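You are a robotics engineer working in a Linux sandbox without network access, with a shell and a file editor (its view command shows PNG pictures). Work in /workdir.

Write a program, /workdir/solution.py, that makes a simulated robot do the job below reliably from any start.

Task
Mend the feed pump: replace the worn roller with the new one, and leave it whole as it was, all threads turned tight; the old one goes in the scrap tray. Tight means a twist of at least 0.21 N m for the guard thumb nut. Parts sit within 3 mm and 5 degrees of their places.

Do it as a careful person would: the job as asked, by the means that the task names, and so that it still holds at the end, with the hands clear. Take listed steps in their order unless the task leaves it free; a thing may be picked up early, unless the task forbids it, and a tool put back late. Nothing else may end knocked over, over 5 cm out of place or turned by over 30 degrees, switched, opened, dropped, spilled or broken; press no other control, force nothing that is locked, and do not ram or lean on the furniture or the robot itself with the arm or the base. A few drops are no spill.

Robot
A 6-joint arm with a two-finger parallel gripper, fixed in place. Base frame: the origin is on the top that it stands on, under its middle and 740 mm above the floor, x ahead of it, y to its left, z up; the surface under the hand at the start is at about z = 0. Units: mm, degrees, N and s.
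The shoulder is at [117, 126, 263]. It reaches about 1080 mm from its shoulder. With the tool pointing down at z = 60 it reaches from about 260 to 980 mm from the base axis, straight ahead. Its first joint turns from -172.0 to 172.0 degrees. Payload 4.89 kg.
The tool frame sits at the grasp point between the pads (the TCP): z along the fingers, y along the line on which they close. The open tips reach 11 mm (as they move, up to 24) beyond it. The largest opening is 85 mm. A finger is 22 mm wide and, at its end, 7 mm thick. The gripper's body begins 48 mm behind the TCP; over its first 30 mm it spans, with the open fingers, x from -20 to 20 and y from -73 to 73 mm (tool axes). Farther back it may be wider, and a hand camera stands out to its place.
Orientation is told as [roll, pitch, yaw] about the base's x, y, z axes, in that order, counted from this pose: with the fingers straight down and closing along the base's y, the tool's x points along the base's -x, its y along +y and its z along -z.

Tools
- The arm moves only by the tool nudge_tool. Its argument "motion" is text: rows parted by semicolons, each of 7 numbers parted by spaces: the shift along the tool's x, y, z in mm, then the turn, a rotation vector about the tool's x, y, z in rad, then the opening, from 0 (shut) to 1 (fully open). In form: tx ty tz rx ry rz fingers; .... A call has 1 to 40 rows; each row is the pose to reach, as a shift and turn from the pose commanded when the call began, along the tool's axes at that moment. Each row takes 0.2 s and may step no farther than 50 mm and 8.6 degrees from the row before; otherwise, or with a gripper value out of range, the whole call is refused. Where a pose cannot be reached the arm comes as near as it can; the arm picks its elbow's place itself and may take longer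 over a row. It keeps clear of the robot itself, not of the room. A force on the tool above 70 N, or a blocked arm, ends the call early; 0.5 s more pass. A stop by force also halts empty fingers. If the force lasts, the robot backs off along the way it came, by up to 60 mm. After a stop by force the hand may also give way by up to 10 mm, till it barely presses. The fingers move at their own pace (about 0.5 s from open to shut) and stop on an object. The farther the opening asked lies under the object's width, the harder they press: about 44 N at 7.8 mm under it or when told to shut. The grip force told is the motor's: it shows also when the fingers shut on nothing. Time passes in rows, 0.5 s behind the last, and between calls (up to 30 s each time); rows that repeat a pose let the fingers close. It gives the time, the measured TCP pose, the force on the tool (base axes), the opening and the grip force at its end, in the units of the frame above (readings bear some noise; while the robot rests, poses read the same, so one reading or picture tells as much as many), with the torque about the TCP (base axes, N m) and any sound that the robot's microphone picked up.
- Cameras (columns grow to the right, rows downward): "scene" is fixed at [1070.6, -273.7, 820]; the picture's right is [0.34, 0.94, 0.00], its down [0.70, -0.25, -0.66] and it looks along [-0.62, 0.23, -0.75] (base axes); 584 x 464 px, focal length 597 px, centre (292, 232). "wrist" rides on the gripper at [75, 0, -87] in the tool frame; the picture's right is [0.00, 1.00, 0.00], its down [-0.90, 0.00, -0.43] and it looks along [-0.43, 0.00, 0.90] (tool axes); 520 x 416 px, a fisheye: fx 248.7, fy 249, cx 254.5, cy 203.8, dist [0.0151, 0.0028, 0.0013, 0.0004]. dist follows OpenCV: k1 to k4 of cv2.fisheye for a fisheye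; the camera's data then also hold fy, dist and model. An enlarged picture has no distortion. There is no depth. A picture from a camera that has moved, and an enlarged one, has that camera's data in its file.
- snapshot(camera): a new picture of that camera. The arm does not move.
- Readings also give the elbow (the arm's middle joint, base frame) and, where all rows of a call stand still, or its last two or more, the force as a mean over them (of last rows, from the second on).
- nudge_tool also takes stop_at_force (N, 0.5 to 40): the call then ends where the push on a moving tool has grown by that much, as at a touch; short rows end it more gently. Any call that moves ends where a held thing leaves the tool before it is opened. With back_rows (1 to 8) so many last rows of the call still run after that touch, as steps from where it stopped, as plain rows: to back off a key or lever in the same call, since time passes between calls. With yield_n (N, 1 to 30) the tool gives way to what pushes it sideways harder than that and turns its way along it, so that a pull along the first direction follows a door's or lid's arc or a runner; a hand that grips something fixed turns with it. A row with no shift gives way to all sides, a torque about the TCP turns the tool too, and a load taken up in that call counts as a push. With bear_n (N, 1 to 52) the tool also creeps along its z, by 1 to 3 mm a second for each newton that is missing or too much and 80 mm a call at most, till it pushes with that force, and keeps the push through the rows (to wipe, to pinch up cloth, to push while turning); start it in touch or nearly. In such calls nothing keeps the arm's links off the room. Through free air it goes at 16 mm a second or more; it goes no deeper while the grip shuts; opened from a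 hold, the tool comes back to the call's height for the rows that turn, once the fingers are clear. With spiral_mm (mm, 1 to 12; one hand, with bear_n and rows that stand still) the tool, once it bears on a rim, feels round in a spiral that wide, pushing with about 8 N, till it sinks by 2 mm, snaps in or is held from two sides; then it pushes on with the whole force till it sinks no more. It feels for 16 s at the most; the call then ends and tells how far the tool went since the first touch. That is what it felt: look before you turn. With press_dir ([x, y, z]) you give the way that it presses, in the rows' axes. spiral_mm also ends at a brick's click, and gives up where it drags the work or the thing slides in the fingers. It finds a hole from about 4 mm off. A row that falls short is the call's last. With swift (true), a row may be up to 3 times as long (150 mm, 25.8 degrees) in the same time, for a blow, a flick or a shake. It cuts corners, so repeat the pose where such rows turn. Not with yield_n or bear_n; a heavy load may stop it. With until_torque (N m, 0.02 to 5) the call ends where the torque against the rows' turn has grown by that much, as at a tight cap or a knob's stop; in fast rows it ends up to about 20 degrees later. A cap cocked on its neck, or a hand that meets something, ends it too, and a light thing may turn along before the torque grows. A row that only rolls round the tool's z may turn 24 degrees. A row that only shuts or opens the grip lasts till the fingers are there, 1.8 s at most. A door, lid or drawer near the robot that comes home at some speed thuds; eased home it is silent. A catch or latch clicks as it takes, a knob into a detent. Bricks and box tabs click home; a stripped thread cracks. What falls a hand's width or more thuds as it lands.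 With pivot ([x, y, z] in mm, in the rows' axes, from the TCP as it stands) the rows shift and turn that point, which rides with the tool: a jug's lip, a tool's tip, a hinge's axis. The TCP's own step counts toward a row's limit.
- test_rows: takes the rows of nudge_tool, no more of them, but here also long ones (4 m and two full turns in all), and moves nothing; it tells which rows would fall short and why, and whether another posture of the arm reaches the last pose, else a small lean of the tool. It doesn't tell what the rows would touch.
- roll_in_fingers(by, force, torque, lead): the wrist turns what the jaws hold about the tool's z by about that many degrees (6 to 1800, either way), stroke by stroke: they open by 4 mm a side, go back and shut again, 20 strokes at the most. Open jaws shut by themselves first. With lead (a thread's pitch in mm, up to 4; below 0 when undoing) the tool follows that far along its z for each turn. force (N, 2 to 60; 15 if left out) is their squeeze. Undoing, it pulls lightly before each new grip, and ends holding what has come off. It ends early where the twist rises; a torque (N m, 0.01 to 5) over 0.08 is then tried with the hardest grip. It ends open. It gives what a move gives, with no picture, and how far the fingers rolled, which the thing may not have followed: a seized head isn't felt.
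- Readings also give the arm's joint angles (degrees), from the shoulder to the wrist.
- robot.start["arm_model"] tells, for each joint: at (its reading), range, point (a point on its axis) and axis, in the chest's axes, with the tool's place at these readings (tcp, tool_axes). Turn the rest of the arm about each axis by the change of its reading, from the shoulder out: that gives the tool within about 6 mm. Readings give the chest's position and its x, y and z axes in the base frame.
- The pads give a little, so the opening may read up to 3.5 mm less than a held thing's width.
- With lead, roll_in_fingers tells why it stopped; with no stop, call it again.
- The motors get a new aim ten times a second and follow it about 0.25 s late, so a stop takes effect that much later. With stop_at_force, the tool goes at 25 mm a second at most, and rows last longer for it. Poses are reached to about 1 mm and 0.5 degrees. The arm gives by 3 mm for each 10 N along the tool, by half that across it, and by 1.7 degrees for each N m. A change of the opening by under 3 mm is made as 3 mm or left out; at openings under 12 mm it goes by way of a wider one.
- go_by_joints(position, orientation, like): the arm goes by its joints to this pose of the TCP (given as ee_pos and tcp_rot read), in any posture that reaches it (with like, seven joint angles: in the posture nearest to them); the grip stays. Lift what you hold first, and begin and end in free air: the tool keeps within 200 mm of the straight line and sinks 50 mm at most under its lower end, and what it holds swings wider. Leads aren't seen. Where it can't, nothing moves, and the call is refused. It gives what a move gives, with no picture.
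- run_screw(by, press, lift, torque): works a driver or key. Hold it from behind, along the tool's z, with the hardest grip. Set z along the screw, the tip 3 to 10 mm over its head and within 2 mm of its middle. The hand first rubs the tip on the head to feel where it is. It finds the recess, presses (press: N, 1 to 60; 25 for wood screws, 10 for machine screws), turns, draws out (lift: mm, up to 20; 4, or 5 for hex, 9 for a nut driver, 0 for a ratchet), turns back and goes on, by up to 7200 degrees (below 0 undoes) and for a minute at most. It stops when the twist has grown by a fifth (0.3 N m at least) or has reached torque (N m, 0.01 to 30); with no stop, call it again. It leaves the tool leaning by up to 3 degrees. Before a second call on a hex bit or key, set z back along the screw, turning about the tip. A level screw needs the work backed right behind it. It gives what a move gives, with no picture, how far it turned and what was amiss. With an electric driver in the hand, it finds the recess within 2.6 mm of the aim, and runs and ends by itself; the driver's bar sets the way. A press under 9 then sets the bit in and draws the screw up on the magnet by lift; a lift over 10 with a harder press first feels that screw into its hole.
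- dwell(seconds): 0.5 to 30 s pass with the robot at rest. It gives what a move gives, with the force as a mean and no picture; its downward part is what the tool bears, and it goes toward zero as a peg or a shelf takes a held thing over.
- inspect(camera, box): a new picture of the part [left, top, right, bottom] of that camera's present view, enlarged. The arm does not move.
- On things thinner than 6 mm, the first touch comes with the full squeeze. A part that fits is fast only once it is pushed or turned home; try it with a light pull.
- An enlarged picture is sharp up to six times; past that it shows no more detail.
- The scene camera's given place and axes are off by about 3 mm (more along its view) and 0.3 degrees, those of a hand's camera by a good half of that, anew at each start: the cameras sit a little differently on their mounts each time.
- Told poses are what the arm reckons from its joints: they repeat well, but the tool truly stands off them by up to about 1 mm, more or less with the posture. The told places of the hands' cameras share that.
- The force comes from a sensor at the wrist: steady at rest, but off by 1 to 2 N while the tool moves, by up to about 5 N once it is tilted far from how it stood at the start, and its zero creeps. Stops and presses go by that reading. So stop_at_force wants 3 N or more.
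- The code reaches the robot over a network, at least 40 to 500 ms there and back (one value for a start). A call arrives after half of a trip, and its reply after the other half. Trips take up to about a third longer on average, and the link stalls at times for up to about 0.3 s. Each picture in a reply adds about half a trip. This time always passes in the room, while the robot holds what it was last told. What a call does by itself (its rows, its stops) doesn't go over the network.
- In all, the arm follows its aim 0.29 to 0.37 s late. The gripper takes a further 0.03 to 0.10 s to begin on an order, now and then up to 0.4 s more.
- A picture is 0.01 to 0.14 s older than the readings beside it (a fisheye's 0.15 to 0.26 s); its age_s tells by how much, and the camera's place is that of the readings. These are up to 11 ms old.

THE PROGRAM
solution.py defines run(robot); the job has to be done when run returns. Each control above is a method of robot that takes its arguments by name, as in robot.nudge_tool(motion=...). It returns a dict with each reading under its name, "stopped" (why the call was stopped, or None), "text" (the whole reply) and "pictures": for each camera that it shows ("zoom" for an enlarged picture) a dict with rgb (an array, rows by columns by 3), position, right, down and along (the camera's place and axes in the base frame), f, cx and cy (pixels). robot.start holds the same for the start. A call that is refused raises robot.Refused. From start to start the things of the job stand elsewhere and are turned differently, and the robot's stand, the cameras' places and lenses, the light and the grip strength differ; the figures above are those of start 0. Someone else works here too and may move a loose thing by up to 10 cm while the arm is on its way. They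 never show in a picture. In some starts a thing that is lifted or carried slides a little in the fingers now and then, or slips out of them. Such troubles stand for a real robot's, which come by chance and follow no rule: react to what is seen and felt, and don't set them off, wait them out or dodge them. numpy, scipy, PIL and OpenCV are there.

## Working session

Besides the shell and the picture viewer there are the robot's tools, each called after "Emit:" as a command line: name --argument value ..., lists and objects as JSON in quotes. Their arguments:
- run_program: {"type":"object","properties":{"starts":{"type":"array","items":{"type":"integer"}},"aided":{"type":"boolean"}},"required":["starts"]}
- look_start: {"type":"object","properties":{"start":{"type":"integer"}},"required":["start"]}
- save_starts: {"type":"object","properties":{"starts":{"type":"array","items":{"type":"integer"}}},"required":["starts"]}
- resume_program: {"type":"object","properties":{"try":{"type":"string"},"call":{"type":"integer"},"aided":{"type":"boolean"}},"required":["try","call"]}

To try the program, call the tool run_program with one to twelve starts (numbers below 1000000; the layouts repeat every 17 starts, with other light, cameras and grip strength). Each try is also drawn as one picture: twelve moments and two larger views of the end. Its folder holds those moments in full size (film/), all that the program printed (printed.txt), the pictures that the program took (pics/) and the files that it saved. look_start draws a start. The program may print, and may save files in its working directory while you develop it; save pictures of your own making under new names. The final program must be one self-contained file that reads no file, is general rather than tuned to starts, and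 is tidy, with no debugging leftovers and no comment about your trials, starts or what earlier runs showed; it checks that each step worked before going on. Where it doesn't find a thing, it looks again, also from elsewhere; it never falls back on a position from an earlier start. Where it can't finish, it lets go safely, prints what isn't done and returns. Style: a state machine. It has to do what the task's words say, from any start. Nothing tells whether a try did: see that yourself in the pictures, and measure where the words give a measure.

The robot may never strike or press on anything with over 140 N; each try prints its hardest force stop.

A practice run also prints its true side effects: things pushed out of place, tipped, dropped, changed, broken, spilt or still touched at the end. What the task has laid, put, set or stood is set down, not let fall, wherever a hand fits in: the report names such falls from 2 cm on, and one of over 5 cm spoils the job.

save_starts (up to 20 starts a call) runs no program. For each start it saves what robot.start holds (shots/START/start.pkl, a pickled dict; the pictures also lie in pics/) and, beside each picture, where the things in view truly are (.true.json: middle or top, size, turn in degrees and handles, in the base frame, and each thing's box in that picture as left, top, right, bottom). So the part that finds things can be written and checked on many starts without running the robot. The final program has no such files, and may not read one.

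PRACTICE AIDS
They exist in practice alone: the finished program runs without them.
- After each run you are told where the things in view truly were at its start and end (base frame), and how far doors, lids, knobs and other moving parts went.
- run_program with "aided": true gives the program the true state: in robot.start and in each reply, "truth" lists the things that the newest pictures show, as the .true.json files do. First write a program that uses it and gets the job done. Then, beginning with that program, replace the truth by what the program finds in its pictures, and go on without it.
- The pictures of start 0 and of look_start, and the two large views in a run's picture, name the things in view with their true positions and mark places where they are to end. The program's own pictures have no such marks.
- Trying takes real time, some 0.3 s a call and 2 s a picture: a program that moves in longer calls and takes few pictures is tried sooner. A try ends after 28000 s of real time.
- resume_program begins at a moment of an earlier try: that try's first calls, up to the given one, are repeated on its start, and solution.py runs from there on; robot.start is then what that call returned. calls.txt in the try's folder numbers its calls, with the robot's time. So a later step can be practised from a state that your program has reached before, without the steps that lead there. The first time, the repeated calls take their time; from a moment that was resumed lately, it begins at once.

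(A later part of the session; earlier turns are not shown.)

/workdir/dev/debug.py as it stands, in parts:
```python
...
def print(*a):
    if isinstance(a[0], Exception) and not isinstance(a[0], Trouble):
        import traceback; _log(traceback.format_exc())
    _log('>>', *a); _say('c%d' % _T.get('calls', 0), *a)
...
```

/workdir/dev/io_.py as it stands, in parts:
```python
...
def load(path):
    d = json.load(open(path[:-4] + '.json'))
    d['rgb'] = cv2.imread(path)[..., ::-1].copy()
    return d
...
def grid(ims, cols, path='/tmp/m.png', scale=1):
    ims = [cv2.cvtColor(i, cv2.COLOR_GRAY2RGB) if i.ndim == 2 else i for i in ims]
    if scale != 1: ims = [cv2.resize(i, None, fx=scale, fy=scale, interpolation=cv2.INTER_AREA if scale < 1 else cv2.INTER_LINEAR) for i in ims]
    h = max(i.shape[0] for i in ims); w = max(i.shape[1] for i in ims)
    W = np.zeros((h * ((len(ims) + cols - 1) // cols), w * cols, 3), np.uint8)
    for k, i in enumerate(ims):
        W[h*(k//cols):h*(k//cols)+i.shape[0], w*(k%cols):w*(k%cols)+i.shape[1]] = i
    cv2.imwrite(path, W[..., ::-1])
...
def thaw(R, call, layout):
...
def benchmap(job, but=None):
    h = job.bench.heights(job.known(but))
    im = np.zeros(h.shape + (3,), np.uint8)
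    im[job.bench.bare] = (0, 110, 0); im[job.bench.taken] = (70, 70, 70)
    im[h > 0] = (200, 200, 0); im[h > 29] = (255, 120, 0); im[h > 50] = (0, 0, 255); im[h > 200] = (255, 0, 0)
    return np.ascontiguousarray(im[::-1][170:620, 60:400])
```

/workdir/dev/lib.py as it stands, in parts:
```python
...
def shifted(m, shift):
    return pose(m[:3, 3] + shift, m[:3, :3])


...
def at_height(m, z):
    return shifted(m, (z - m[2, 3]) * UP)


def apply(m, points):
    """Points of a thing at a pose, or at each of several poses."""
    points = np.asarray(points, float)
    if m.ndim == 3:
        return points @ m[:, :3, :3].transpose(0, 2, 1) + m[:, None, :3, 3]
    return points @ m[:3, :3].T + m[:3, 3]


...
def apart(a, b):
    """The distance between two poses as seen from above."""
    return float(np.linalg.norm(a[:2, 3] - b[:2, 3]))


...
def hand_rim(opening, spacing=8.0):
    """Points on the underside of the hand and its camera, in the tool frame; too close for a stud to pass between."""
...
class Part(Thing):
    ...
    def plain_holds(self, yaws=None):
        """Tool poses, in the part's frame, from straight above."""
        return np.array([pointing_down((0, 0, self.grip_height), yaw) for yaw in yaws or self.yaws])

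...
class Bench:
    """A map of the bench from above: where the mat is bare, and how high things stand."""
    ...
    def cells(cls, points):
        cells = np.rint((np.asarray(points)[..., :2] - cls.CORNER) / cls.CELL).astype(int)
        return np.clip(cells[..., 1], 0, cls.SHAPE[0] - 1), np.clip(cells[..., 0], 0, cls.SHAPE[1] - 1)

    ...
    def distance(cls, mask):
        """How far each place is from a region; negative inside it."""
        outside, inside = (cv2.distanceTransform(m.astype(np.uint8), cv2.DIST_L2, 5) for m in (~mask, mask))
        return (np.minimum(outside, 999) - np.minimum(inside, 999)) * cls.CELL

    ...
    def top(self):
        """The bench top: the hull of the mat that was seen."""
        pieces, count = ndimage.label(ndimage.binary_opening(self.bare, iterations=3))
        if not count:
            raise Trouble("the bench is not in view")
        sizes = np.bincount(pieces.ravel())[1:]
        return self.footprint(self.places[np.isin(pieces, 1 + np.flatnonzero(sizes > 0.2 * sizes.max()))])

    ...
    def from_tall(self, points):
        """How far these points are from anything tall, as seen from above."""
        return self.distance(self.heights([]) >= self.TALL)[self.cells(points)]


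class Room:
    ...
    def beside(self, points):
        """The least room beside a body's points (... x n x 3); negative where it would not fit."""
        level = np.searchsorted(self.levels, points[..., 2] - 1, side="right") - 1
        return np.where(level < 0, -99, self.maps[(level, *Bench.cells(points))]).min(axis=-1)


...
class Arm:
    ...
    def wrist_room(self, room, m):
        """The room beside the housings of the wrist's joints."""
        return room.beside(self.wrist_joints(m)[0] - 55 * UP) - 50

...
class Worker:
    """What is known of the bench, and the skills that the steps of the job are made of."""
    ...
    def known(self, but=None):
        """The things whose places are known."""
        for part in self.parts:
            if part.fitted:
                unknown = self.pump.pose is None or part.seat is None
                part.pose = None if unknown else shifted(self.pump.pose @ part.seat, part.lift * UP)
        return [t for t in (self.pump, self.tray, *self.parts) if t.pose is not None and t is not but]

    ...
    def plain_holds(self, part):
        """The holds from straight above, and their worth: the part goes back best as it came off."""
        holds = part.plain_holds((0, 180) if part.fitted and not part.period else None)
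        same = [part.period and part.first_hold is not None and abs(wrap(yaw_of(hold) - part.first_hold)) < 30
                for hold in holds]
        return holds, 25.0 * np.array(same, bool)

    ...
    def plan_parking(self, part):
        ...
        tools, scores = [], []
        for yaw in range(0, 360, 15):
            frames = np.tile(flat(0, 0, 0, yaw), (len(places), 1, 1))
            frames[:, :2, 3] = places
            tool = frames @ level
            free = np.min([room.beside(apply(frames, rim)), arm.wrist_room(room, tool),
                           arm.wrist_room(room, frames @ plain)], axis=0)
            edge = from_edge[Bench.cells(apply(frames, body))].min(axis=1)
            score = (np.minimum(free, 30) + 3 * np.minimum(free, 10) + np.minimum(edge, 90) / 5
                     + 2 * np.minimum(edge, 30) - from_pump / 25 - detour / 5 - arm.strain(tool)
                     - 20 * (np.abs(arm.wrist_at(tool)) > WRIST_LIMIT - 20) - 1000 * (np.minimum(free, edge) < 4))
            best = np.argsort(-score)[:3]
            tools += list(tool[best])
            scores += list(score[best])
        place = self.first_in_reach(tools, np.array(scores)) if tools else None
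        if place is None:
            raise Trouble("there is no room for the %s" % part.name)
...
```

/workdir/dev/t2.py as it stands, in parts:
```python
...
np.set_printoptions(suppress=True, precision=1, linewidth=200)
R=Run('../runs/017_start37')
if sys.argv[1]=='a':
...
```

View /tmp/m.png

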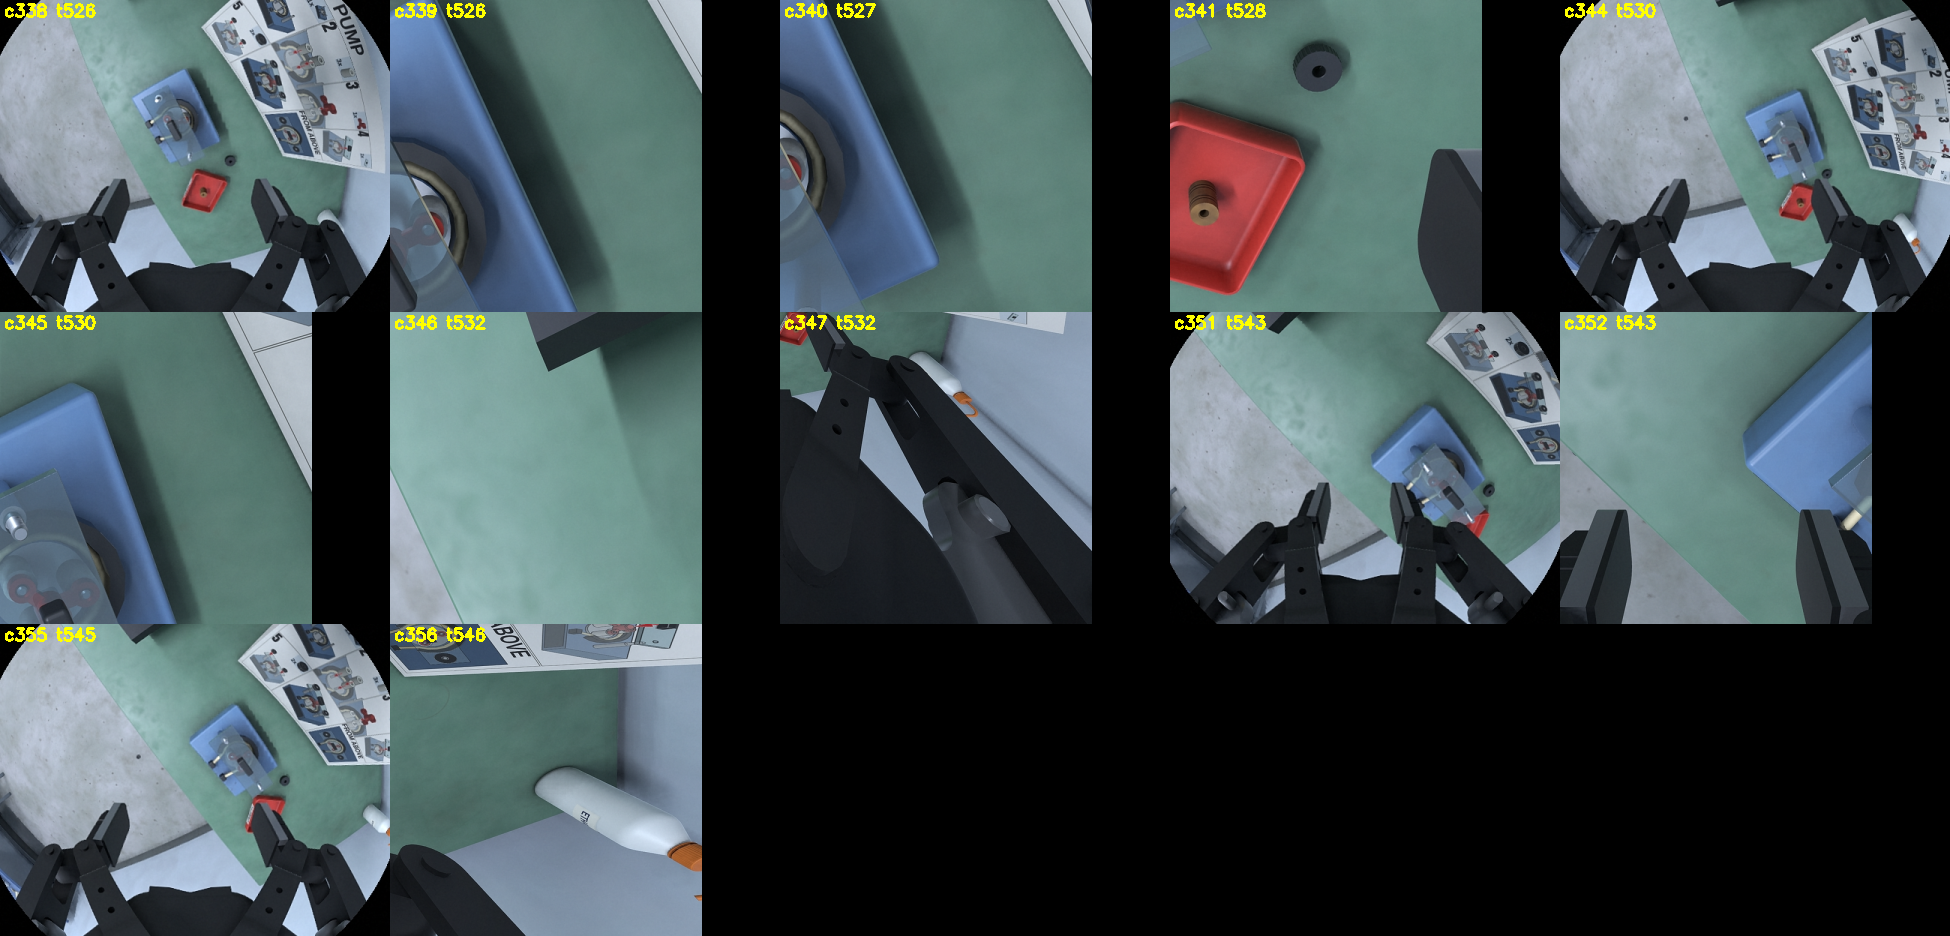

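```bash
cd /workdir; for f in $(grep -l "left the fingers" runs/*/printed.txt); do d=$(dirname $f); echo "$d: drops=$(grep -c 'DROP\|def drop\|class Dropp[ie]' $d/solution.py) | $(grep -E 'left the fingers|NOT DONE|is mended' $f | cut -c1-60 | tr '\n' '|')"; done; cat dev/drops.py | head -60; cat src/d_things.py | sed -n '/^class Bench/,$p'
```

```text
runs/014_start8: drops=1 | c204 the thumb nut 1 has left the fingers|c298 The pump is mended.|
runs/015_start20: drops=1 | c226 the thumb nut 2 has left the fingers|c281 NOT DONE: the thumb nut 2 is not fitted|
runs/016_start34: drops=2 | c76 the guard has left the fingers|c130 the spider has left the fingers|c173 the worn roller has left the fingers|c240 the new roller has left the fingers|c291 the guard has left the fingers|c345 the thumb nut 1 has left the fingers|c433 The pump is mended.|
runs/016_start35: drops=2 | c33 the thumb nut 1 has left the fingers|c348 the guard has left the fingers|c431 the new roller has left the fingers|c479 the spider has left the fingers|c527 the guard has left the fingers|c580 the thumb nut 1 has left the fingers|c642 the thumb nut 2 has left the fingers|c690 The pump is mended.|
runs/016_start36: drops=2 | c77 the guard has left the fingers|c124 the spider has left the fingers|c237 the guard has left the fingers|c299 the thumb nut 1 has left the fingers|c375 The pump is mended.|
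runs/016_start37: drops=2 | c57 the thumb nut 2 has left the fingers|c253 the guard has left the fingers|c386 the new roller has left the fingers|c430 the spider has left the fingers|c504 the thumb nut 1 has left the fingers|c726 The pump is mended.|
runs/017_start34: drops=2 | c76 the guard has left the fingers|c128 the spider has left the fingers|c171 the worn roller has left the fingers|c235 the new roller has left the fingers|c301 the guard has left the fingers|c357 the thumb nut 1 has left the fingers|c444 The pump is mended.|
runs/017_start37: drops=2 | c58 the thumb nut 2 has left the fingers|c171 the guard has left the fingers|c264 the new roller has left the fingers|c341 the spider has left the fingers|c506 The pump is mended.|
runs/017_start38: drops=2 | c35 the thumb nut 1 has left the fingers|c84 the thumb nut 2 has left the fingers|c145 the spider has left the fingers|c188 the worn roller has left the fingers|c307 the spider has left the fingers|c389 the thumb nut 1 has left the fingers|c446 the thumb nut 2 has left the fingers|c501 The pump is mended.|
runs/017_start39: drops=2 | c37 the thumb nut 1 has left the fingers|c102 the thumb nut 2 has left the fingers|c142 the guard has left the fingers|c196 the spider has left the fingers|c314 the spider has left the fingers|c360 the guard has left the fingers|c409 the thumb nut 1 has left the fingers|c475 the thumb nut 2 has left the fingers|c523 The pump is mended.|
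runs/019_start109: drops=1 | the guard has left the fingers|the guard has left the fingers|The pump is mended.|
runs/019_start112: drops=1 | the thumb nut 2 has left the fingers|The pump is mended.|
runs/021_start50021: drops=1 | the guard has left the fingers|NOT DONE: the worn roller is not taken off|
runs/025_start2041: drops=1 | the spider has left the fingers|The pump is mended.|
runs/025_start2046: drops=1 | the guard has left the fingers|The pump is mended.|
runs/027_start2042: drops=2 | c51 the thumb nut 1 has left the fingers|c104 the thumb nut 2 has left the fingers|c151 the guard has left the fingers|c197 the spider has left the fingers|c256 the worn roller has left the fingers|c378 the guard has left the fingers|c477 the thumb nut 1 has left the fingers|c590 The pump is mended.|
runs/027_start2050: drops=2 | c49 the thumb nut 1 has left the fingers|c111 the thumb nut 2 has left the fingers|c194 the guard has left the fingers|c260 the spider has left the fingers|c306 the worn roller has left the fingers|c445 the spider has left the fingers|c518 the guard has left the fingers|c584 the thumb nut 1 has left the fingers|c644 the thumb nut 2 has left the fingers|c704 The pump is mended.|
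runs/027_start2053: drops=2 | c51 the thumb nut 1 has left the fingers|c115 the thumb nut 2 has left the fingers|c162 the guard has left the fingers|c225 the spider has left the fingers|c284 the worn roller has left the fingers|c371 the new roller has left the fingers|c409 the spider has left the fingers|c454 the guard has left the fingers|c501 the thumb nut 1 has left the fingers|c569 the thumb nut 2 has left the fingers|c679 The pump is mended.|
runs/027_start2055: drops=2 | c54 the thumb nut 1 has left the fingers|c365 the guard has left the fingers|c430 the spider has left the fingers|c489 the worn roller has left the fingers|c575 the spider has left the fingers|c636 the guard has left the fingers|c704 the thumb nut 2 has left the fingers|c957 The pump is mended.|
runs/030_start3065: drops=1 | the guard has left the fingers|The pump is mended.|
runs/030_start3069: drops=1 | the guard has left the fingers|The pump is mended.|
runs/032_start3061: drops=1 | c116 the worn roller has left the fingers|c176 the new roller has left the fingers|c343 The pump is mended.|
runs/032_start3067: drops=1 | c114 the worn roller has left the fingers|c176 the new roller has left the fingers|c352 The pump is mended.|
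runs/038_start4006: drops=1 | the guard has left the fingers|the thumb nut 2 has left the fingers|The pump is mended.|
runs/039_start3079: drops=1 | the guard has left the fingers|The pump is mended.|
runs/039_start3085: drops=1 | the thumb nut 2 has left the fingers|the thumb nut 2 has left the fingers|NOT DONE: the thumb nut 2 is not fitted|
runs/046_start3103: drops=1 | the thumb nut 1 has left the fingers|NOT DONE: the thumb nut 1 is not fitted|NOT DONE: the thumb nut 2 is not fitted|
runs/046_start3105: drops=1 | the guard has left the fingers|The pump is mended.|


# ======== drop practice
import random as _random
_D = dict(left=Counter(), fuse=None, rng=None)
_PER = 2
def _drop_call(s, **k):
    job = _T.get('job')
    if _D['rng'] is None:
        _D['rng'] = _random.Random(str(s.start['ee_pos']) + str(float(np.asarray(s.start['pictures']['scene']['rgb']).mean())) + 'a')
    rng = _D['rng']
    held = job is not None and job.in_hand is not None and not job.part.fitted and job.arm.opening == 0
    if not held:
        _D['fuse'] = None
        return _Spy.__getattr__(s, 'nudge_tool')(**k)
    key = (job.part.name, job.part in job.to_remove)
    if _D['fuse'] is None:
        _D['fuse'] = 1e9
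        if tilt_of(job.in_hand) > 176 and _D['left'][key] < _PER:
            _D['left'][key] += 1
            if rng.random() < 0.65: _D['fuse'] = rng.uniform(0.6, 4.5)
    rows = k['motion'].split('; ')
    if _D['fuse'] > 0.2 * len(rows):
        _D['fuse'] -= 0.2 * len(rows) + 0.6
        return _Spy.__getattr__(s, 'nudge_tool')(**k)
    n = max(0, int(_D['fuse'] / 0.2))
    rows = (rows + rows[-1:] * 3)[:min(n + 3, 40)]
    rows = rows[:n] + [r.rsplit(' ', 1)[0] + ' %.3f' % ((job.part.width + 7) / 85) for r in rows[n:]]
    _D['fuse'] = None
    _log('DROP', key)
    r = dict(_Spy.__getattr__(s, 'nudge_tool')(motion='; '.join(rows)))
    r['stopped'] = 'the held thing left the tool'
    return r
_Spy.nudge_tool = _drop_call
_gu = Job.give_up
def _give_up(self):
    part = self.part
    _log('LOST', part and part.name)
    if part is None or part is self.guard or part.fitted or _D.setdefault('lost', Counter())[part] > 0: return _gu(self)
    _D['lost'][part] += 1
    if self.in_hand is not None:
        try: self.put_down()
        except Exception: return _gu(self)
    part.pose = None
    self.to_remove = [p for p in self.to_remove if p is not part]; self.to_fit = [p for p in self.to_fit if p is not part]
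    return self.choose
Job.give_up = _give_up
_fa = Job.find_again
def _find_again(self):
    _D['n'] = _D.get('n', 0) + 1
    if _D['n'] > 1:
        _D['n'] = 0
        return self.give_up
    r = _fa(self)
    if r == self.choose:
        _D['n'] = 0
        t = self.sought
        _log('FOUND', t.name, (apply(t.pose, t.middle) if t in self.parts else t.pose[:3, 3]).round(1), 'tilt %.0f yaw %.0f' % (tilt_of(t.pose), yaw_of(t.pose)))
    return r
Job.find_again = _find_again
class Bench:
    """A map of the bench from above: where the mat is bare, and how high things stand."""

    CELL = 3.0
    CORNER = np.array([-150.0, -1050.0])
    SHAPE = (700, 420)
    TALL = 275.0

    def __init__(self):
        rows, columns = np.indices(self.SHAPE)
        self.places = self.CORNER + self.CELL * np.stack([columns, rows], axis=2)
        self.bare = np.zeros(self.SHAPE, bool)
        self.taken = np.zeros(self.SHAPE, bool)
        self.certain = np.zeros(self.SHAPE, bool)  # taken as seen from all sides, so not by glare

    @classmethod
    def cells(cls, points):
        cells = np.rint((np.asarray(points)[..., :2] - cls.CORNER) / cls.CELL).astype(int)
        return np.clip(cells[..., 1], 0, cls.SHAPE[0] - 1), np.clip(cells[..., 0], 0, cls.SHAPE[1] - 1)

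    @classmethod
    def distance(cls, mask):
        """How far each place is from a region; negative inside it."""
        outside, inside = (cv2.distanceTransform(m.astype(np.uint8), cv2.DIST_L2, 5) for m in (~mask, mask))
        return (np.minimum(outside, 999) - np.minimum(inside, 999)) * cls.CELL

    def pixels(self, view, z):
        return view.project(np.dstack([self.places, np.full(self.SHAPE, z)]))

    def footprint(self, points):
        corners = cv2.convexHull(np.column_stack(self.cells(points)[::-1]).astype(np.int32))
        return cv2.fillConvexPoly(np.zeros(self.SHAPE, np.uint8), corners, 1).astype(bool)

    @staticmethod
    def covered(view, things):
        pieces = [piece for thing in things for piece in thing.pieces()]
        return grown(view.cover(pieces), 2 if view.on_hand else 5)

    def observe(self, views, things, around=None):
        """Enter what these views show, over all the bench or only around one place."""
        bare, other = np.zeros(self.SHAPE, bool), np.zeros(self.SHAPE, bool)
        for view in views:
            mat, pixels = view.colours()["mat"], self.pixels(view, 0)
            bare |= view.read(mat, pixels)
            other |= view.read(view.clear & ~mat & ~self.covered(view, things), pixels)
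        if around is None:
            self.bare, self.taken, self.certain = bare, other & ~bare, other & ~bare
        else:
            seen = (bare | other) & (np.linalg.norm(self.places - around[:2], axis=2) < 110)
            self.bare[seen], self.taken[seen] = bare[seen], ~bare[seen]

    def top(self):
        """The bench top: the hull of the mat that was seen."""
        pieces, count = ndimage.label(ndimage.binary_opening(self.bare, iterations=3))
        if not count:
            raise Trouble("the bench is not in view")
        sizes = np.bincount(pieces.ravel())[1:]
        return self.footprint(self.places[np.isin(pieces, 1 + np.flatnonzero(sizes > 0.2 * sizes.max()))])

    def viewpoint(self, place, foot):
        """The nearest place (x, y) that keeps the hand away from the arm's foot and from a wall at the edge."""
        if not self.bare.any():
            return place[:2]
        room = np.minimum(self.distance(~self.top()), np.linalg.norm(self.places - foot, axis=2) - 210)
        places = self.places[room >= min(room.max(), 150)]
        return places[np.linalg.norm(places - place[:2], axis=1).argmin()]

    def blobs(self, view, thing, known, z):
        """Places (x, y, yaw) that show a patch of a thing's colour and size, with mat around it."""
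        colours, pixels = view.colours(), self.pixels(view, z)
        hidden = self.covered(view, known) | ~view.clear
        patch = view.read(colours[thing.colour] & ~hidden, pixels)
        mat, hidden = view.read(colours["mat"], pixels), view.read(hidden, pixels, outside=True)
        shades = view.read(view.channels, pixels)
        labels, _ = ndimage.label(ndimage.binary_closing(patch, iterations=1 + int(thing.radius > 100)))
        found = []
        for k, box in enumerate(ndimage.find_objects(labels), 1):
            box = tuple(slice(max(s.start - 8, 0), s.stop + 8) for s in box)
            blob = labels[box] == k
            if not thing.area[0] <= blob.sum() * self.CELL ** 2 <= thing.area[1]:
                continue
            filled = ndimage.binary_fill_holes(blob)
            ring = grown(filled, 7) & ~grown(filled, 2) & ~hidden[box]
            share = mat[box][ring].sum() / (ring.sum() + 1)
            if ring.any() and (share > 0.35 or thing.name == "guard"):
                inside, outside = np.median(shades[box][blob], axis=0), np.median(shades[box][ring], axis=0)
                contrast = np.linalg.norm(inside - outside) / (inside[0] + outside[0] + 25)
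                (x, y), _, yaw = cv2.minAreaRect(self.places[box][blob].astype(np.float32))
                found.append(((share + 0.3) * contrast * ring.sum() / (grown(filled, 7) & ~grown(filled, 2)).sum(),
                              (x, y, yaw)))
        return [place for _, place in sorted(found, reverse=True)]

    def specks(self, view, part, known):
        """Places (x, y) that differ from what is around them as a part would; this holds in glare, too."""
        pixels, disc = self.pixels(view, part.height * 0.7), cv2.getStructuringElement(cv2.MORPH_ELLIPSE, (15, 15))
        shades = view.read(view.channels, pixels)
        signal = shades @ np.float32({"white": (1, 0, 0), "dark": (-1, 0, 0)}.get(part.colour, (0, -0.5, -0.5)))
        shown = view.read(view.clear & ~self.covered(view, known), pixels)
        score = cv2.morphologyEx(signal, cv2.MORPH_TOPHAT, disc) / (cv2.blur(shades[..., 0], (15, 15)) + 25)
        around = cv2.blur(view.read(view.colours()["greenish"], pixels).astype(np.float32), (21, 21))
        score = cv2.GaussianBlur(score * shown, (0, 0), 2)
        peaks = (score == cv2.dilate(score, disc)) & (score > 0.08) & (around > 0.3)
        peaks &= self.top() & (self.heights([], wary=False) == 0)
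        return list(self.places[peaks][np.argsort(-(score * around)[peaks])])

    def heights(self, things, wary=True):
        """How high things stand on the bench. What is unknown counts as tall if big, else as low, if wary."""
        strange = ndimage.binary_opening(self.taken & ndimage.binary_erosion(self.top(), iterations=4))
        labels, _ = ndimage.label(strange)
        big = np.isin(labels, labels[self.distance(strange & self.certain) < -22])
        heights = np.where(big, self.TALL, 30.0 * wary) * strange
        heights[np.linalg.norm(self.places, axis=2) < 180] = 100
        for thing in things:
            for piece in thing.pieces():
                heights = np.maximum(heights, self.footprint(piece) * piece[:, 2].max())
            if thing.floor is not None:
                heights[self.footprint(apply(thing.pose, thing.floor))] = thing.floor[:, 2].max()
        return heights

    def from_tall(self, points):
        """How far these points are from anything tall, as seen from above."""
        return self.distance(self.heights([]) >= self.TALL)[self.cells(points)]


class Room:
    """How far each place is from anything that stands higher than some level."""

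    def __init__(self, heights):
        heights = np.rint(heights)
        self.levels = np.unique(heights)
        self.maps = np.array([Bench.distance(heights > z) for z in self.levels])

    def beside(self, points):
        """The least room beside a body's points (... x n x 3); negative where it would not fit."""
        level = np.searchsorted(self.levels, points[..., 2] - 1, side="right") - 1
        return np.where(level < 0, -99, self.maps[(level, *Bench.cells(points))]).min(axis=-1)
```

```bash
cd /workdir; ls -t dev/*.py | head -60 | tr '\n' ' '; echo; grep -l plan_parking dev/*.py; cat dev/io_.py; cat dev/sub.py
```

```text
dev/lib.py dev/rim.py dev/tri.py dev/lib_old.py dev/leaf_test.py dev/plain.py dev/pin.py dev/worn.py dev/tray.py dev/elb.py dev/walls.py dev/giveup.py dev/lint.py dev/t2.py dev/t1.py dev/combs.py dev/seat.py dev/io_.py dev/debug.py dev/drp.py dev/drops.py dev/sub.py dev/dims2.py dev/dims.py dev/ortho.py dev/base.py dev/rect.py dev/mont.py 
dev/leaf_test.py
dev/lib.py
dev/lib_old.py
import json, glob, pickle, numpy as np, cv2
def load(path):
    d = json.load(open(path[:-4] + '.json'))
    d['rgb'] = cv2.imread(path)[..., ::-1].copy()
    return d
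def start(i):
    return pickle.load(open(f'/workdir/shots/{i}/start.pkl', 'rb'))
def truth(i):
    return json.load(open(f'/workdir/shots/{i}/pics/000_scene.true.json'))['things'] + json.load(open(f'/workdir/shots/{i}/pics/000_wrist.true.json'))['things']
def grid(ims, cols, path='/tmp/m.png', scale=1):
    ims = [cv2.cvtColor(i, cv2.COLOR_GRAY2RGB) if i.ndim == 2 else i for i in ims]
    if scale != 1: ims = [cv2.resize(i, None, fx=scale, fy=scale, interpolation=cv2.INTER_AREA if scale < 1 else cv2.INTER_LINEAR) for i in ims]
    h = max(i.shape[0] for i in ims); w = max(i.shape[1] for i in ims)
    W = np.zeros((h * ((len(ims) + cols - 1) // cols), w * cols, 3), np.uint8)
    for k, i in enumerate(ims):
        W[h*(k//cols):h*(k//cols)+i.shape[0], w*(k%cols):w*(k%cols)+i.shape[1]] = i
    cv2.imwrite(path, W[..., ::-1])
import lib as L
from scipy.spatial.transform import Rotation as Rot
def reading_of(p, opening):
    """tool pose from the wrist camera's told pose"""
    A = np.array([p['right'], p['down'], p['along']]).T
    s, c = 0.4305, 0.9026
    B = np.array([[0, 1, 0], [-c, 0, -s], [-s, 0, c]]).T
    R = A @ B.T
    t = np.array(p['position']) - R @ [75, 0, -87]
    return {'ee_pos': t, 'tcp_rot': Rot.from_matrix(R @ L.DOWN).as_euler('xyz', degrees=True), 'gripper_width': opening}
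def view(path, opening=85, mount=np.zeros(6)):
    p = load(path)
    hand = p['position'][2] < 600
    return L.View(p, reading_of(p, opening), np.array([75,0,-87.]) if hand else None, mount)
def draw(v, solids, m, scale=1, reach=3):
    im = v.rgb.astype(np.uint8).copy()
    im[~v.clear] = im[~v.clear] * 0.7 + np.array([50, 0, 50])
    im = cv2.resize(im, None, fx=scale, fy=scale, interpolation=cv2.INTER_CUBIC)
    if solids is None: return im
    o = L.Outline(v, solids, m)
    if len(o.points):
        off, st = o.nearest_edges(reach)
        for p, d, s in zip(o.pixels, off, st):
            col = (0, 255, 0) if abs(d) < 0.7 and s > 0.025 else (255, 255, 0) if abs(d) < 1.2 and s > .025 else (255, 0, 0)
            q = np.rint((p + .5) * scale - .5).astype(int)
            cv2.circle(im, tuple(q.tolist()), 1 if scale > 1 else 0, col, -1)
    return im
import os
class Run:
    """views of a debug run"""
    def __init__(s, d):
        s.d = d; s.dbg = pickle.load(open(d + '/dbg.pkl', 'rb')); s.meta = s.dbg['views']
        s.files = []
        for f in sorted(glob.glob(d + '/pics/*.png')):
            if f.endswith('scene.png') and '000_' in f: continue
            j = json.load(open(f[:-4] + '.json'))
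            s.files.append((f, j))
        s.file = {}
        used = set()
        for n in sorted(s.meta):
            p = s.meta[n][0]
            for f, j in s.files:
                if f not in used and np.allclose(j['position'], p['position'], atol=1e-3) and abs(j['f'] - p['f']) < 1e-2 and abs(j['cx'] - p['cx']) < 1e-2 and np.allclose(j['along'], p['along'], atol=1e-4):
                    s.file[n] = f; used.add(f); break
    def view(s, n, mount=None):
        p, reading, on_hand, m, truth, state, in_hand = s.meta[n]
        p = dict(p); p['rgb'] = cv2.imread(s.file[n])[..., ::-1].copy()
        if on_hand is True: on_hand = np.array([75, 0, -86.2])
        if on_hand is False: on_hand, m = None, np.zeros(6)
        v = L.View(p, reading, on_hand, m if mount is None else mount)
        v.truth, v.state, v.in_hand, v.n, v.reading = truth, state, in_hand, n, reading
        return v
class Fake:
    class Refused(Exception): pass
    def __init__(s, start): s.start = start
    def test_rows(s, motion): return {'text': 'every row is in reach'}
def thaw(R, call, layout):
    name, z = R.dbg['saves'][call]
    job = L.Job(Fake(start(layout)))
    by = {t.name: t for t in [job.pump, job.tray, *job.parts]}
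    for n, d in z['things'].items():
        for k, v in d.items(): setattr(by[n], k, v)
    job.to_remove = [by[n] for n in z['remove']]; job.to_fit = [by[n] for n in z['fit']]
    job.part = by.get(z['part']); job.in_hand = z['in_hand']
    job.arm.aim, job.arm.opening, job.arm.mount = z['aim'], z['opening'], z['mount']
    n = np.prod(L.Bench.SHAPE)
    job.bench.bare = np.unpackbits(z['bare'])[:n].reshape(L.Bench.SHAPE).astype(bool)
    job.bench.taken = np.unpackbits(z['taken'])[:n].reshape(L.Bench.SHAPE).astype(bool)
    job.bench.certain = np.unpackbits(z.get('certain', z['taken']))[:n].reshape(L.Bench.SHAPE).astype(bool)
    if job.worn.seat is not None:
        job.pump.solids = L.DRIVE + [s for p in L.PINS if np.linalg.norm(job.worn.seat[:2, 3] - p) > 1 for s in L.placed(L.NEW_ROLLER[:1], L.flat(*p, L.ROLLER_Z))]
    job.surveyed = True
    return job
def benchmap(job, but=None):
    h = job.bench.heights(job.known(but))
    im = np.zeros(h.shape + (3,), np.uint8)
    im[job.bench.bare] = (0, 110, 0); im[job.bench.taken] = (70, 70, 70)
    im[h > 0] = (200, 200, 0); im[h > 29] = (255, 120, 0); im[h > 50] = (0, 0, 255); im[h > 200] = (255, 0, 0)
    return np.ascontiguousarray(im[::-1][170:620, 60:400])
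def sub(path, a, b):
    path = '/workdir/src/' + path if '/' not in path else path
    s = open(path).read(); assert s.count(a) == 1, (path, a, s.count(a)); open(path, 'w').write(s.replace(a, b))
def between(path, a, z, b):
    """replace from the start of a up to (not including) z"""
    path = '/workdir/src/' + path if '/' not in path else path
    s = open(path).read(); assert s.count(a) == 1, (path, a, s.count(a))
    i = s.index(a); j = len(s) if z is None else s.index(z, i + len(a))
    open(path, 'w').write(s[:i] + b + s[j:])
```

```bash
cd /workdir; cat dev/leaf_test.py | head -90; ls runs/*/dbg.pkl | sed 's/runs\///; s/\/dbg.pkl//' | tr '\n' ' '; nproc
```

```text
"""Mend the feed pump: swap the worn roller for the new one and close the pump again.

Parts are found by fitting their outlines to the pictures. Lengths are in mm and
angles in degrees; a pose is a 4 x 4 matrix in the base frame.
"""
import copy
import math
from collections import Counter
from itertools import cycle, product

import cv2
import numpy as np
from scipy import ndimage
from scipy.spatial import ConvexHull
from scipy.spatial.transform import Rotation


class Trouble(Exception):
    """A step did not work out."""


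# ---------------------------------------------------------------- poses

DOWN = np.diag([-1.0, 1.0, -1.0])
UP = np.array([0.0, 0.0, 1.0])


def turn(axis, degrees):
    return Rotation.from_euler(axis, degrees, degrees=True).as_matrix()


def pose(position=(0, 0, 0), rotation=np.eye(3)):
    m = np.eye(4)
    m[:3, :3] = rotation
    m[:3, 3] = position
    return m


def flat(x, y, z=0.0, yaw=0.0):
    """The pose of an upright thing."""
    return pose((x, y, z), turn("z", yaw))


def pointing_down(position, yaw, lean=0.0):
    """The pose of the tool with its fingers down; a positive lean raises its camera."""
    return pose(position, turn("z", yaw) @ DOWN @ turn("y", lean))


def shifted(m, shift):
    return pose(m[:3, 3] + shift, m[:3, :3])


def spun(m, yaws):
    """A pose, turned about the vertical by each of these angles."""
    return [pose(m[:3, 3], turn("z", yaw) @ m[:3, :3]) for yaw in yaws]


def at_height(m, z):
    return shifted(m, (z - m[2, 3]) * UP)


def apply(m, points):
    """Points of a thing at a pose, or at each of several poses."""
    points = np.asarray(points, float)
    if m.ndim == 3:
        return points @ m[:, :3, :3].transpose(0, 2, 1) + m[:, None, :3, 3]
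    return points @ m[:3, :3].T + m[:3, 3]


def yaw_of(m):
    return math.degrees(math.atan2(-m[0, 1], m[1, 1]))


def tilt_of(m):
    return math.degrees(math.acos(np.clip(m[2, 2], -1, 1)))


def lean_of(m):
    """How far a tool, or each of several, leans with its camera up."""
    return np.degrees(np.arctan2(m[..., 2, 0], -m[..., 2, 2]))


def bearing(vector):
    return math.degrees(math.atan2(vector[1], vector[0]))


def wrap(degrees, period=360.0):
    return (degrees + period / 2) % period - period / 2


009_start0 009_start1 009_start3 009_start5 012_start0 012_start1 012_start3 012_start5 013_start0 013_start1 013_start3 013_start5 014_start10 014_start11 014_start2 014_start4 014_start6 014_start7 014_start8 014_start9 015_start20 015_start26 015_start27 015_start29 015_start30 015_start31 015_start32 015_start33 016_start34 016_start35 016_start36 016_start37 017_start34 017_start37 017_start38 017_start39 022_start117 022_start33 022_start4 022_start50021 023_start32 023_start7 023_start8 026_start2041 026_start2042 026_start2044 026_start2047 027_start2042 027_start2050 027_start2053 027_start2055 032_start3061 032_start3067 043_start3085 044_start3085 2
```

```bash
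cd /workdir/dev; cat > park.py <<'E'
import sys, inspect, textwrap, numpy as np, pickle
from io_ import *
import lib as L
runs = ['013_start0','013_start1','014_start2','013_start3','014_start4','013_start5','014_start6','014_start7','014_start8','014_start9','014_start10','014_start11','015_start29','015_start30','015_start31','015_start32','015_start33']
src = textwrap.dedent(inspect.getsource(L.Worker.plan_parking))
def variant(text):
    ns = dict(vars(L)); exec(text, ns); return ns['plan_parking']
old = "np.minimum(edge, 90) / 5"
assert old in src
V = {'now': variant(src)}
for cap, div in ((160, 5), (200, 8)):
    V['%d/%d' % (cap, div)] = variant(src.replace(old, "np.minimum(edge, %d) / %d" % (cap, div)))
class R_:
    def __init__(s, d): s.dbg = pickle.load(open(d + '/dbg.pkl', 'rb'))
ims = []
for r in runs:
    R = R_('../runs/' + r); n = int(r.split('start')[1]) % 17
    call = next(c for c, (name, z) in sorted(R.dbg['saves'].items()) if z['in_hand'] is not None and z['part'] == 'thumb nut 1')
    print('layout', n)
    for name, f in V.items():
        job = thaw(R, call, n); out = []
        for part in [*job.nuts, job.guard, job.spider]:
            job.known(); seat = job.pump.pose @ part.seat
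            hold = part.plain_holds()[0]; job.arm.aim = L.shifted(seat @ hold, 20 * L.UP)
            part.fitted, part.pose, job.part, job.in_hand = False, None, part, np.linalg.inv(hold)
            tool = f(job, part); m = tool @ job.in_hand
            e = L.Bench.distance(~job.bench.top())[L.Bench.cells(m[:3, 3])]
            room = job.room(but=part)
            free = room.beside(L.apply(tool, L.hand_rim(part.opening)))
            out.append('e%3d f%3d w%3d t%3d p%3d' % (e, free, job.arm.wrist_room(room, tool), job.bench.from_tall(m[:3, 3]), L.apart(m, job.pump.pose)))
            part.pose = L.at_height(m, 0); job.in_hand = None
        print('  %-6s' % name, ' | '.join(out))
        if name in ('now', '160/5'):
            im = benchmap(job)[40:380, 20:320].copy(); cv2.putText(im, '%d %s' % (n, name), (4, 16), 0, 0.55, (255, 255, 255), 1); ims.append(im)
grid(ims, 8, scale=0.8)
E
timeout 560 python3 park.py
```

```text
layout 0
  now    e123 f 29 w163 t281 p162 | e123 f 32 w182 t294 p214 | e135 f 63 w208 t311 p335 | e108 f 33 w 72 t250 p156
  160/5  e171 f 34 w135 t241 p175 | e171 f 32 w166 t267 p293 | e283 f 34 w 49 t129 p379 | e183 f 37 w174 t272 p363
  200/8  e171 f 34 w135 t241 p175 | e307 f 30 w 44 t124 p356 | e195 f 31 w162 t260 p362 | e135 f 30 w144 t261 p126
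layout 1
  now    e157 f 30 w222 t296 p137 | e166 f 30 w 53 t269 p158 | e325 f 36 w 69 t119 p179 | e115 f 30 w 88 t290 p165
  160/5  e359 f 31 w 38 t 88 p165 | e174 f 30 w 51 t266 p160 | e292 f 46 w 89 t151 p203 | e359 f 32 w 46 t 96 p169
  200/8  e359 f 31 w 38 t 88 p165 | e216 f 33 w 55 t229 p165 | e317 f 62 w 76 t126 p233 | e359 f 32 w 46 t 96 p169
layout 2
  now    e174 f 30 w 46 t165 p144 | e114 f 29 w 88 t223 p197 | e246 f 46 w 33 t120 p210 | e174 f 30 w 39 t162 p216
  160/5  e186 f 32 w 37 t153 p146 | e222 f 31 w 49 t139 p178 | e258 f 33 w 29 t147 p281 | e174 f 33 w 39 t162 p216
  200/8  e222 f 31 w 49 t139 p178 | e234 f 33 w 46 t143 p239 | e174 f 73 w 39 t162 p216 | e222 f 16 w 15 t121 p114
layout 3
  now    e171 f 29 w140 t272 p184 | e111 f 32 w192 t327 p196 | e303 f 45 w 42 t156 p242 | e296 f 30 w 36 t 86 p139
  160/5  e183 f 30 w127 t261 p184 | e303 f 29 w 30 t149 p222 | e291 f 19 w 24 t 74 p151 | e243 f 29 w 94 t216 p229
  200/8  e219 f 32 w110 t236 p212 | e303 f 29 w 30 t149 p222 | e291 f 19 w 24 t 74 p151 | e159 f 30 w145 t278 p173
layout 4
  now    e309 f 30 w 35 t 85 p161 | e213 f 31 w 57 t122 p179 | e255 f 38 w 64 t114 p344 | e297 f 24 w 26 t 78 p139
  160/5  e309 f 30 w 35 t 85 p161 | e213 f 31 w 57 t122 p179 | e255 f 38 w 64 t114 p344 | e297 f 24 w 26 t 78 p139
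  200/8  e309 f 30 w 35 t 85 p161 | e225 f 33 w 48 t110 p183 | e255 f 58 w 64 t114 p344 | e297 f 24 w 26 t 78 p139
layout 5
  now    e114 f 31 w202 t333 p125 | e255 f 30 w 90 t187 p161 | e330 f 35 w 43 t129 p155 | e161 f 29 w161 t282 p149
  160/5  e255 f 30 w 90 t187 p161 | e342 f 31 w 34 t117 p158 | e263 f 27 w 40 t102 p185 | e270 f 32 w 99 t192 p146
  200/8  e255 f 30 w 90 t187 p161 | e342 f 31 w 34 t117 p158 | e263 f 27 w 40 t102 p185 | e270 f 32 w 99 t192 p146
layout 6
  now    e111 f 32 w260 t322 p162 | e245 f 32 w 84 t241 p161 | e336 f 36 w 61 t111 p195 | e161 f 30 w211 t261 p133
  160/5  e245 f 32 w 84 t241 p161 | e327 f 32 w 42 t 92 p168 | e304 f 48 w 59 t199 p222 | e178 f 39 w 34 t229 p214
  200/8  e245 f 32 w 84 t241 p161 | e327 f 32 w 42 t 92 p168 | e304 f 48 w 59 t199 p222 | e294 f 35 w 40 t 90 p268
layout 7
  now    e315 f 33 w 38 t123 p124 | e255 f 35 w 92 t193 p151 | e120 f 67 w180 t272 p184 | e123 f 35 w191 t325 p183
  160/5  e315 f 33 w 38 t123 p124 | e255 f 35 w 92 t193 p151 | e327 f 38 w 40 t128 p209 | e183 f 30 w141 t272 p191
  200/8  e315 f 33 w 38 t123 p124 | e255 f 35 w 92 t193 p151 | e327 f 38 w 40 t128 p209 | e195 f 37 w126 t263 p200
layout 8
  now    e204 f 30 w150 t243 p161 | e324 f 30 w 32 t 91 p158 | e288 f 41 w 88 t168 p206 | e132 f 30 w183 t306 p151
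  160/5  e204 f 30 w150 t243 p161 | e324 f 30 w 32 t 91 p158 | e288 f 41 w 88 t168 p206 | e297 f 33 w 29 t 87 p133
  200/8  e324 f 30 w 32 t 91 p158 | e216 f 30 w143 t232 p164 | e300 f 46 w 81 t158 p213 | e297 f 33 w 29 t 87 p133
layout 9
  now    e261 f 31 w 42 t153 p176 | e132 f 31 w 40 t191 p162 | e309 f 30 w 34 t137 p283 | e105 f 30 w177 t305 p187
  160/5  e261 f 31 w 42 t153 p176 | e297 f 34 w 37 t141 p257 | e261 f 51 w108 t229 p358 | e156 f 36 w 28 t167 p156
  200/8  e261 f 31 w 42 t153 p176 | e297 f 34 w 37 t141 p257 | e309 f 61 w 65 t194 p372 | e156 f 36 w 28 t167 p156
layout 10
  now    e104 f 30 w147 t269 p170 | e189 f 31 w 76 t184 p165 | e337 f 51 w 40 t186 p286 | e103 f 30 w188 t301 p192
  160/5  e189 f 31 w 76 t184 p165 | e313 f 31 w 31 t171 p251 | e335 f 39 w 87 t236 p330 | e256 f 25 w 27 t118 p164
  200/8  e231 f 32 w 44 t142 p163 | e313 f 31 w 31 t171 p251 | e335 f 39 w 87 t236 p330 | e289 f 27 w 23 t124 p173
layout 11
  now    e120 f 31 w155 t268 p130 | e228 f 34 w 95 t156 p158 | e336 f 35 w 26 t113 p183 | e156 f 30 w132 t228 p165
  160/5  e228 f 34 w 95 t156 p158 | e312 f 32 w 44 t133 p158 | e369 f 30 w 30 t107 p300 | e246 f 28 w 34 t 84 p182
  200/8  e228 f 34 w 95 t156 p158 | e312 f 32 w 44 t133 p158 | e369 f 30 w 30 t107 p300 | e246 f 28 w 34 t 84 p182
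layout 12
  now    e105 f 32 w119 t252 p131 | e105 f 32 w111 t238 p185 | e309 f 34 w 33 t139 p208 | e117 f 33 w184 t308 p170
  160/5  e297 f 30 w 37 t143 p181 | e198 f 30 w 55 t140 p202 | e333 f 31 w 31 t130 p261 | e184 f 37 w 42 t 92 p244
  200/8  e297 f 30 w 37 t143 p181 | e222 f 33 w 45 t116 p203 | e333 f 31 w 31 t130 p261 | e173 f 38 w 93 t174 p252
layout 13
  now    e177 f 30 w113 t231 p161 | e330 f 32 w 36 t110 p181 | e258 f 41 w107 t191 p191 | e309 f 34 w 33 t116 p129
  160/5  e177 f 30 w113 t231 p161 | e330 f 32 w 36 t110 p181 | e258 f 41 w107 t191 p191 | e309 f 34 w 33 t116 p129
  200/8  e225 f 31 w 78 t183 p166 | e330 f 32 w 36 t110 p181 | e294 f 41 w 77 t155 p208 | e309 f 34 w 33 t116 p129
layout 14
  now    e291 f 33 w 71 t133 p178 | e303 f 33 w 59 t117 p237 | e240 f 45 w103 t173 p339 | e280 f 31 w 43 t 93 p154
  160/5  e291 f 33 w 71 t133 p178 | e303 f 33 w 59 t117 p237 | e240 f 45 w103 t173 p339 | e280 f 31 w 43 t 93 p154
  200/8  e291 f 33 w 71 t133 p178 | e303 f 33 w 59 t117 p237 | e276 f 65 w 72 t140 p356 | e280 f 31 w 43 t 93 p154
layout 15
  now    e249 f 30 w 91 t207 p159 | e321 f 34 w 30 t132 p163 | e318 f 30 w 37 t117 p185 | e177 f 31 w154 t280 p168
  160/5  e249 f 30 w 91 t207 p159 | e321 f 34 w 30 t132 p163 | e318 f 30 w 37 t117 p185 | e189 f 35 w145 t272 p202
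  200/8  e249 f 30 w 91 t207 p159 | e321 f 34 w 30 t132 p163 | e318 f 30 w 37 t117 p185 | e225 f 34 w119 t241 p226
layout 16
  now    e105 f 31 w 39 t249 p164 | e129 f 30 w118 t256 p127 | e324 f 32 w 34 t114 p233 | e165 f 34 w136 t249 p167
  160/5  e177 f 31 w132 t247 p182 | e309 f 40 w 34 t117 p184 | e360 f 30 w 32 t104 p370 | e234 f 30 w 35 t 85 p232
  200/8  e309 f 40 w 34 t117 p184 | e201 f 32 w117 t225 p185 | e360 f 30 w 32 t104 p370 | e234 f 30 w 35 t 85 p232
```

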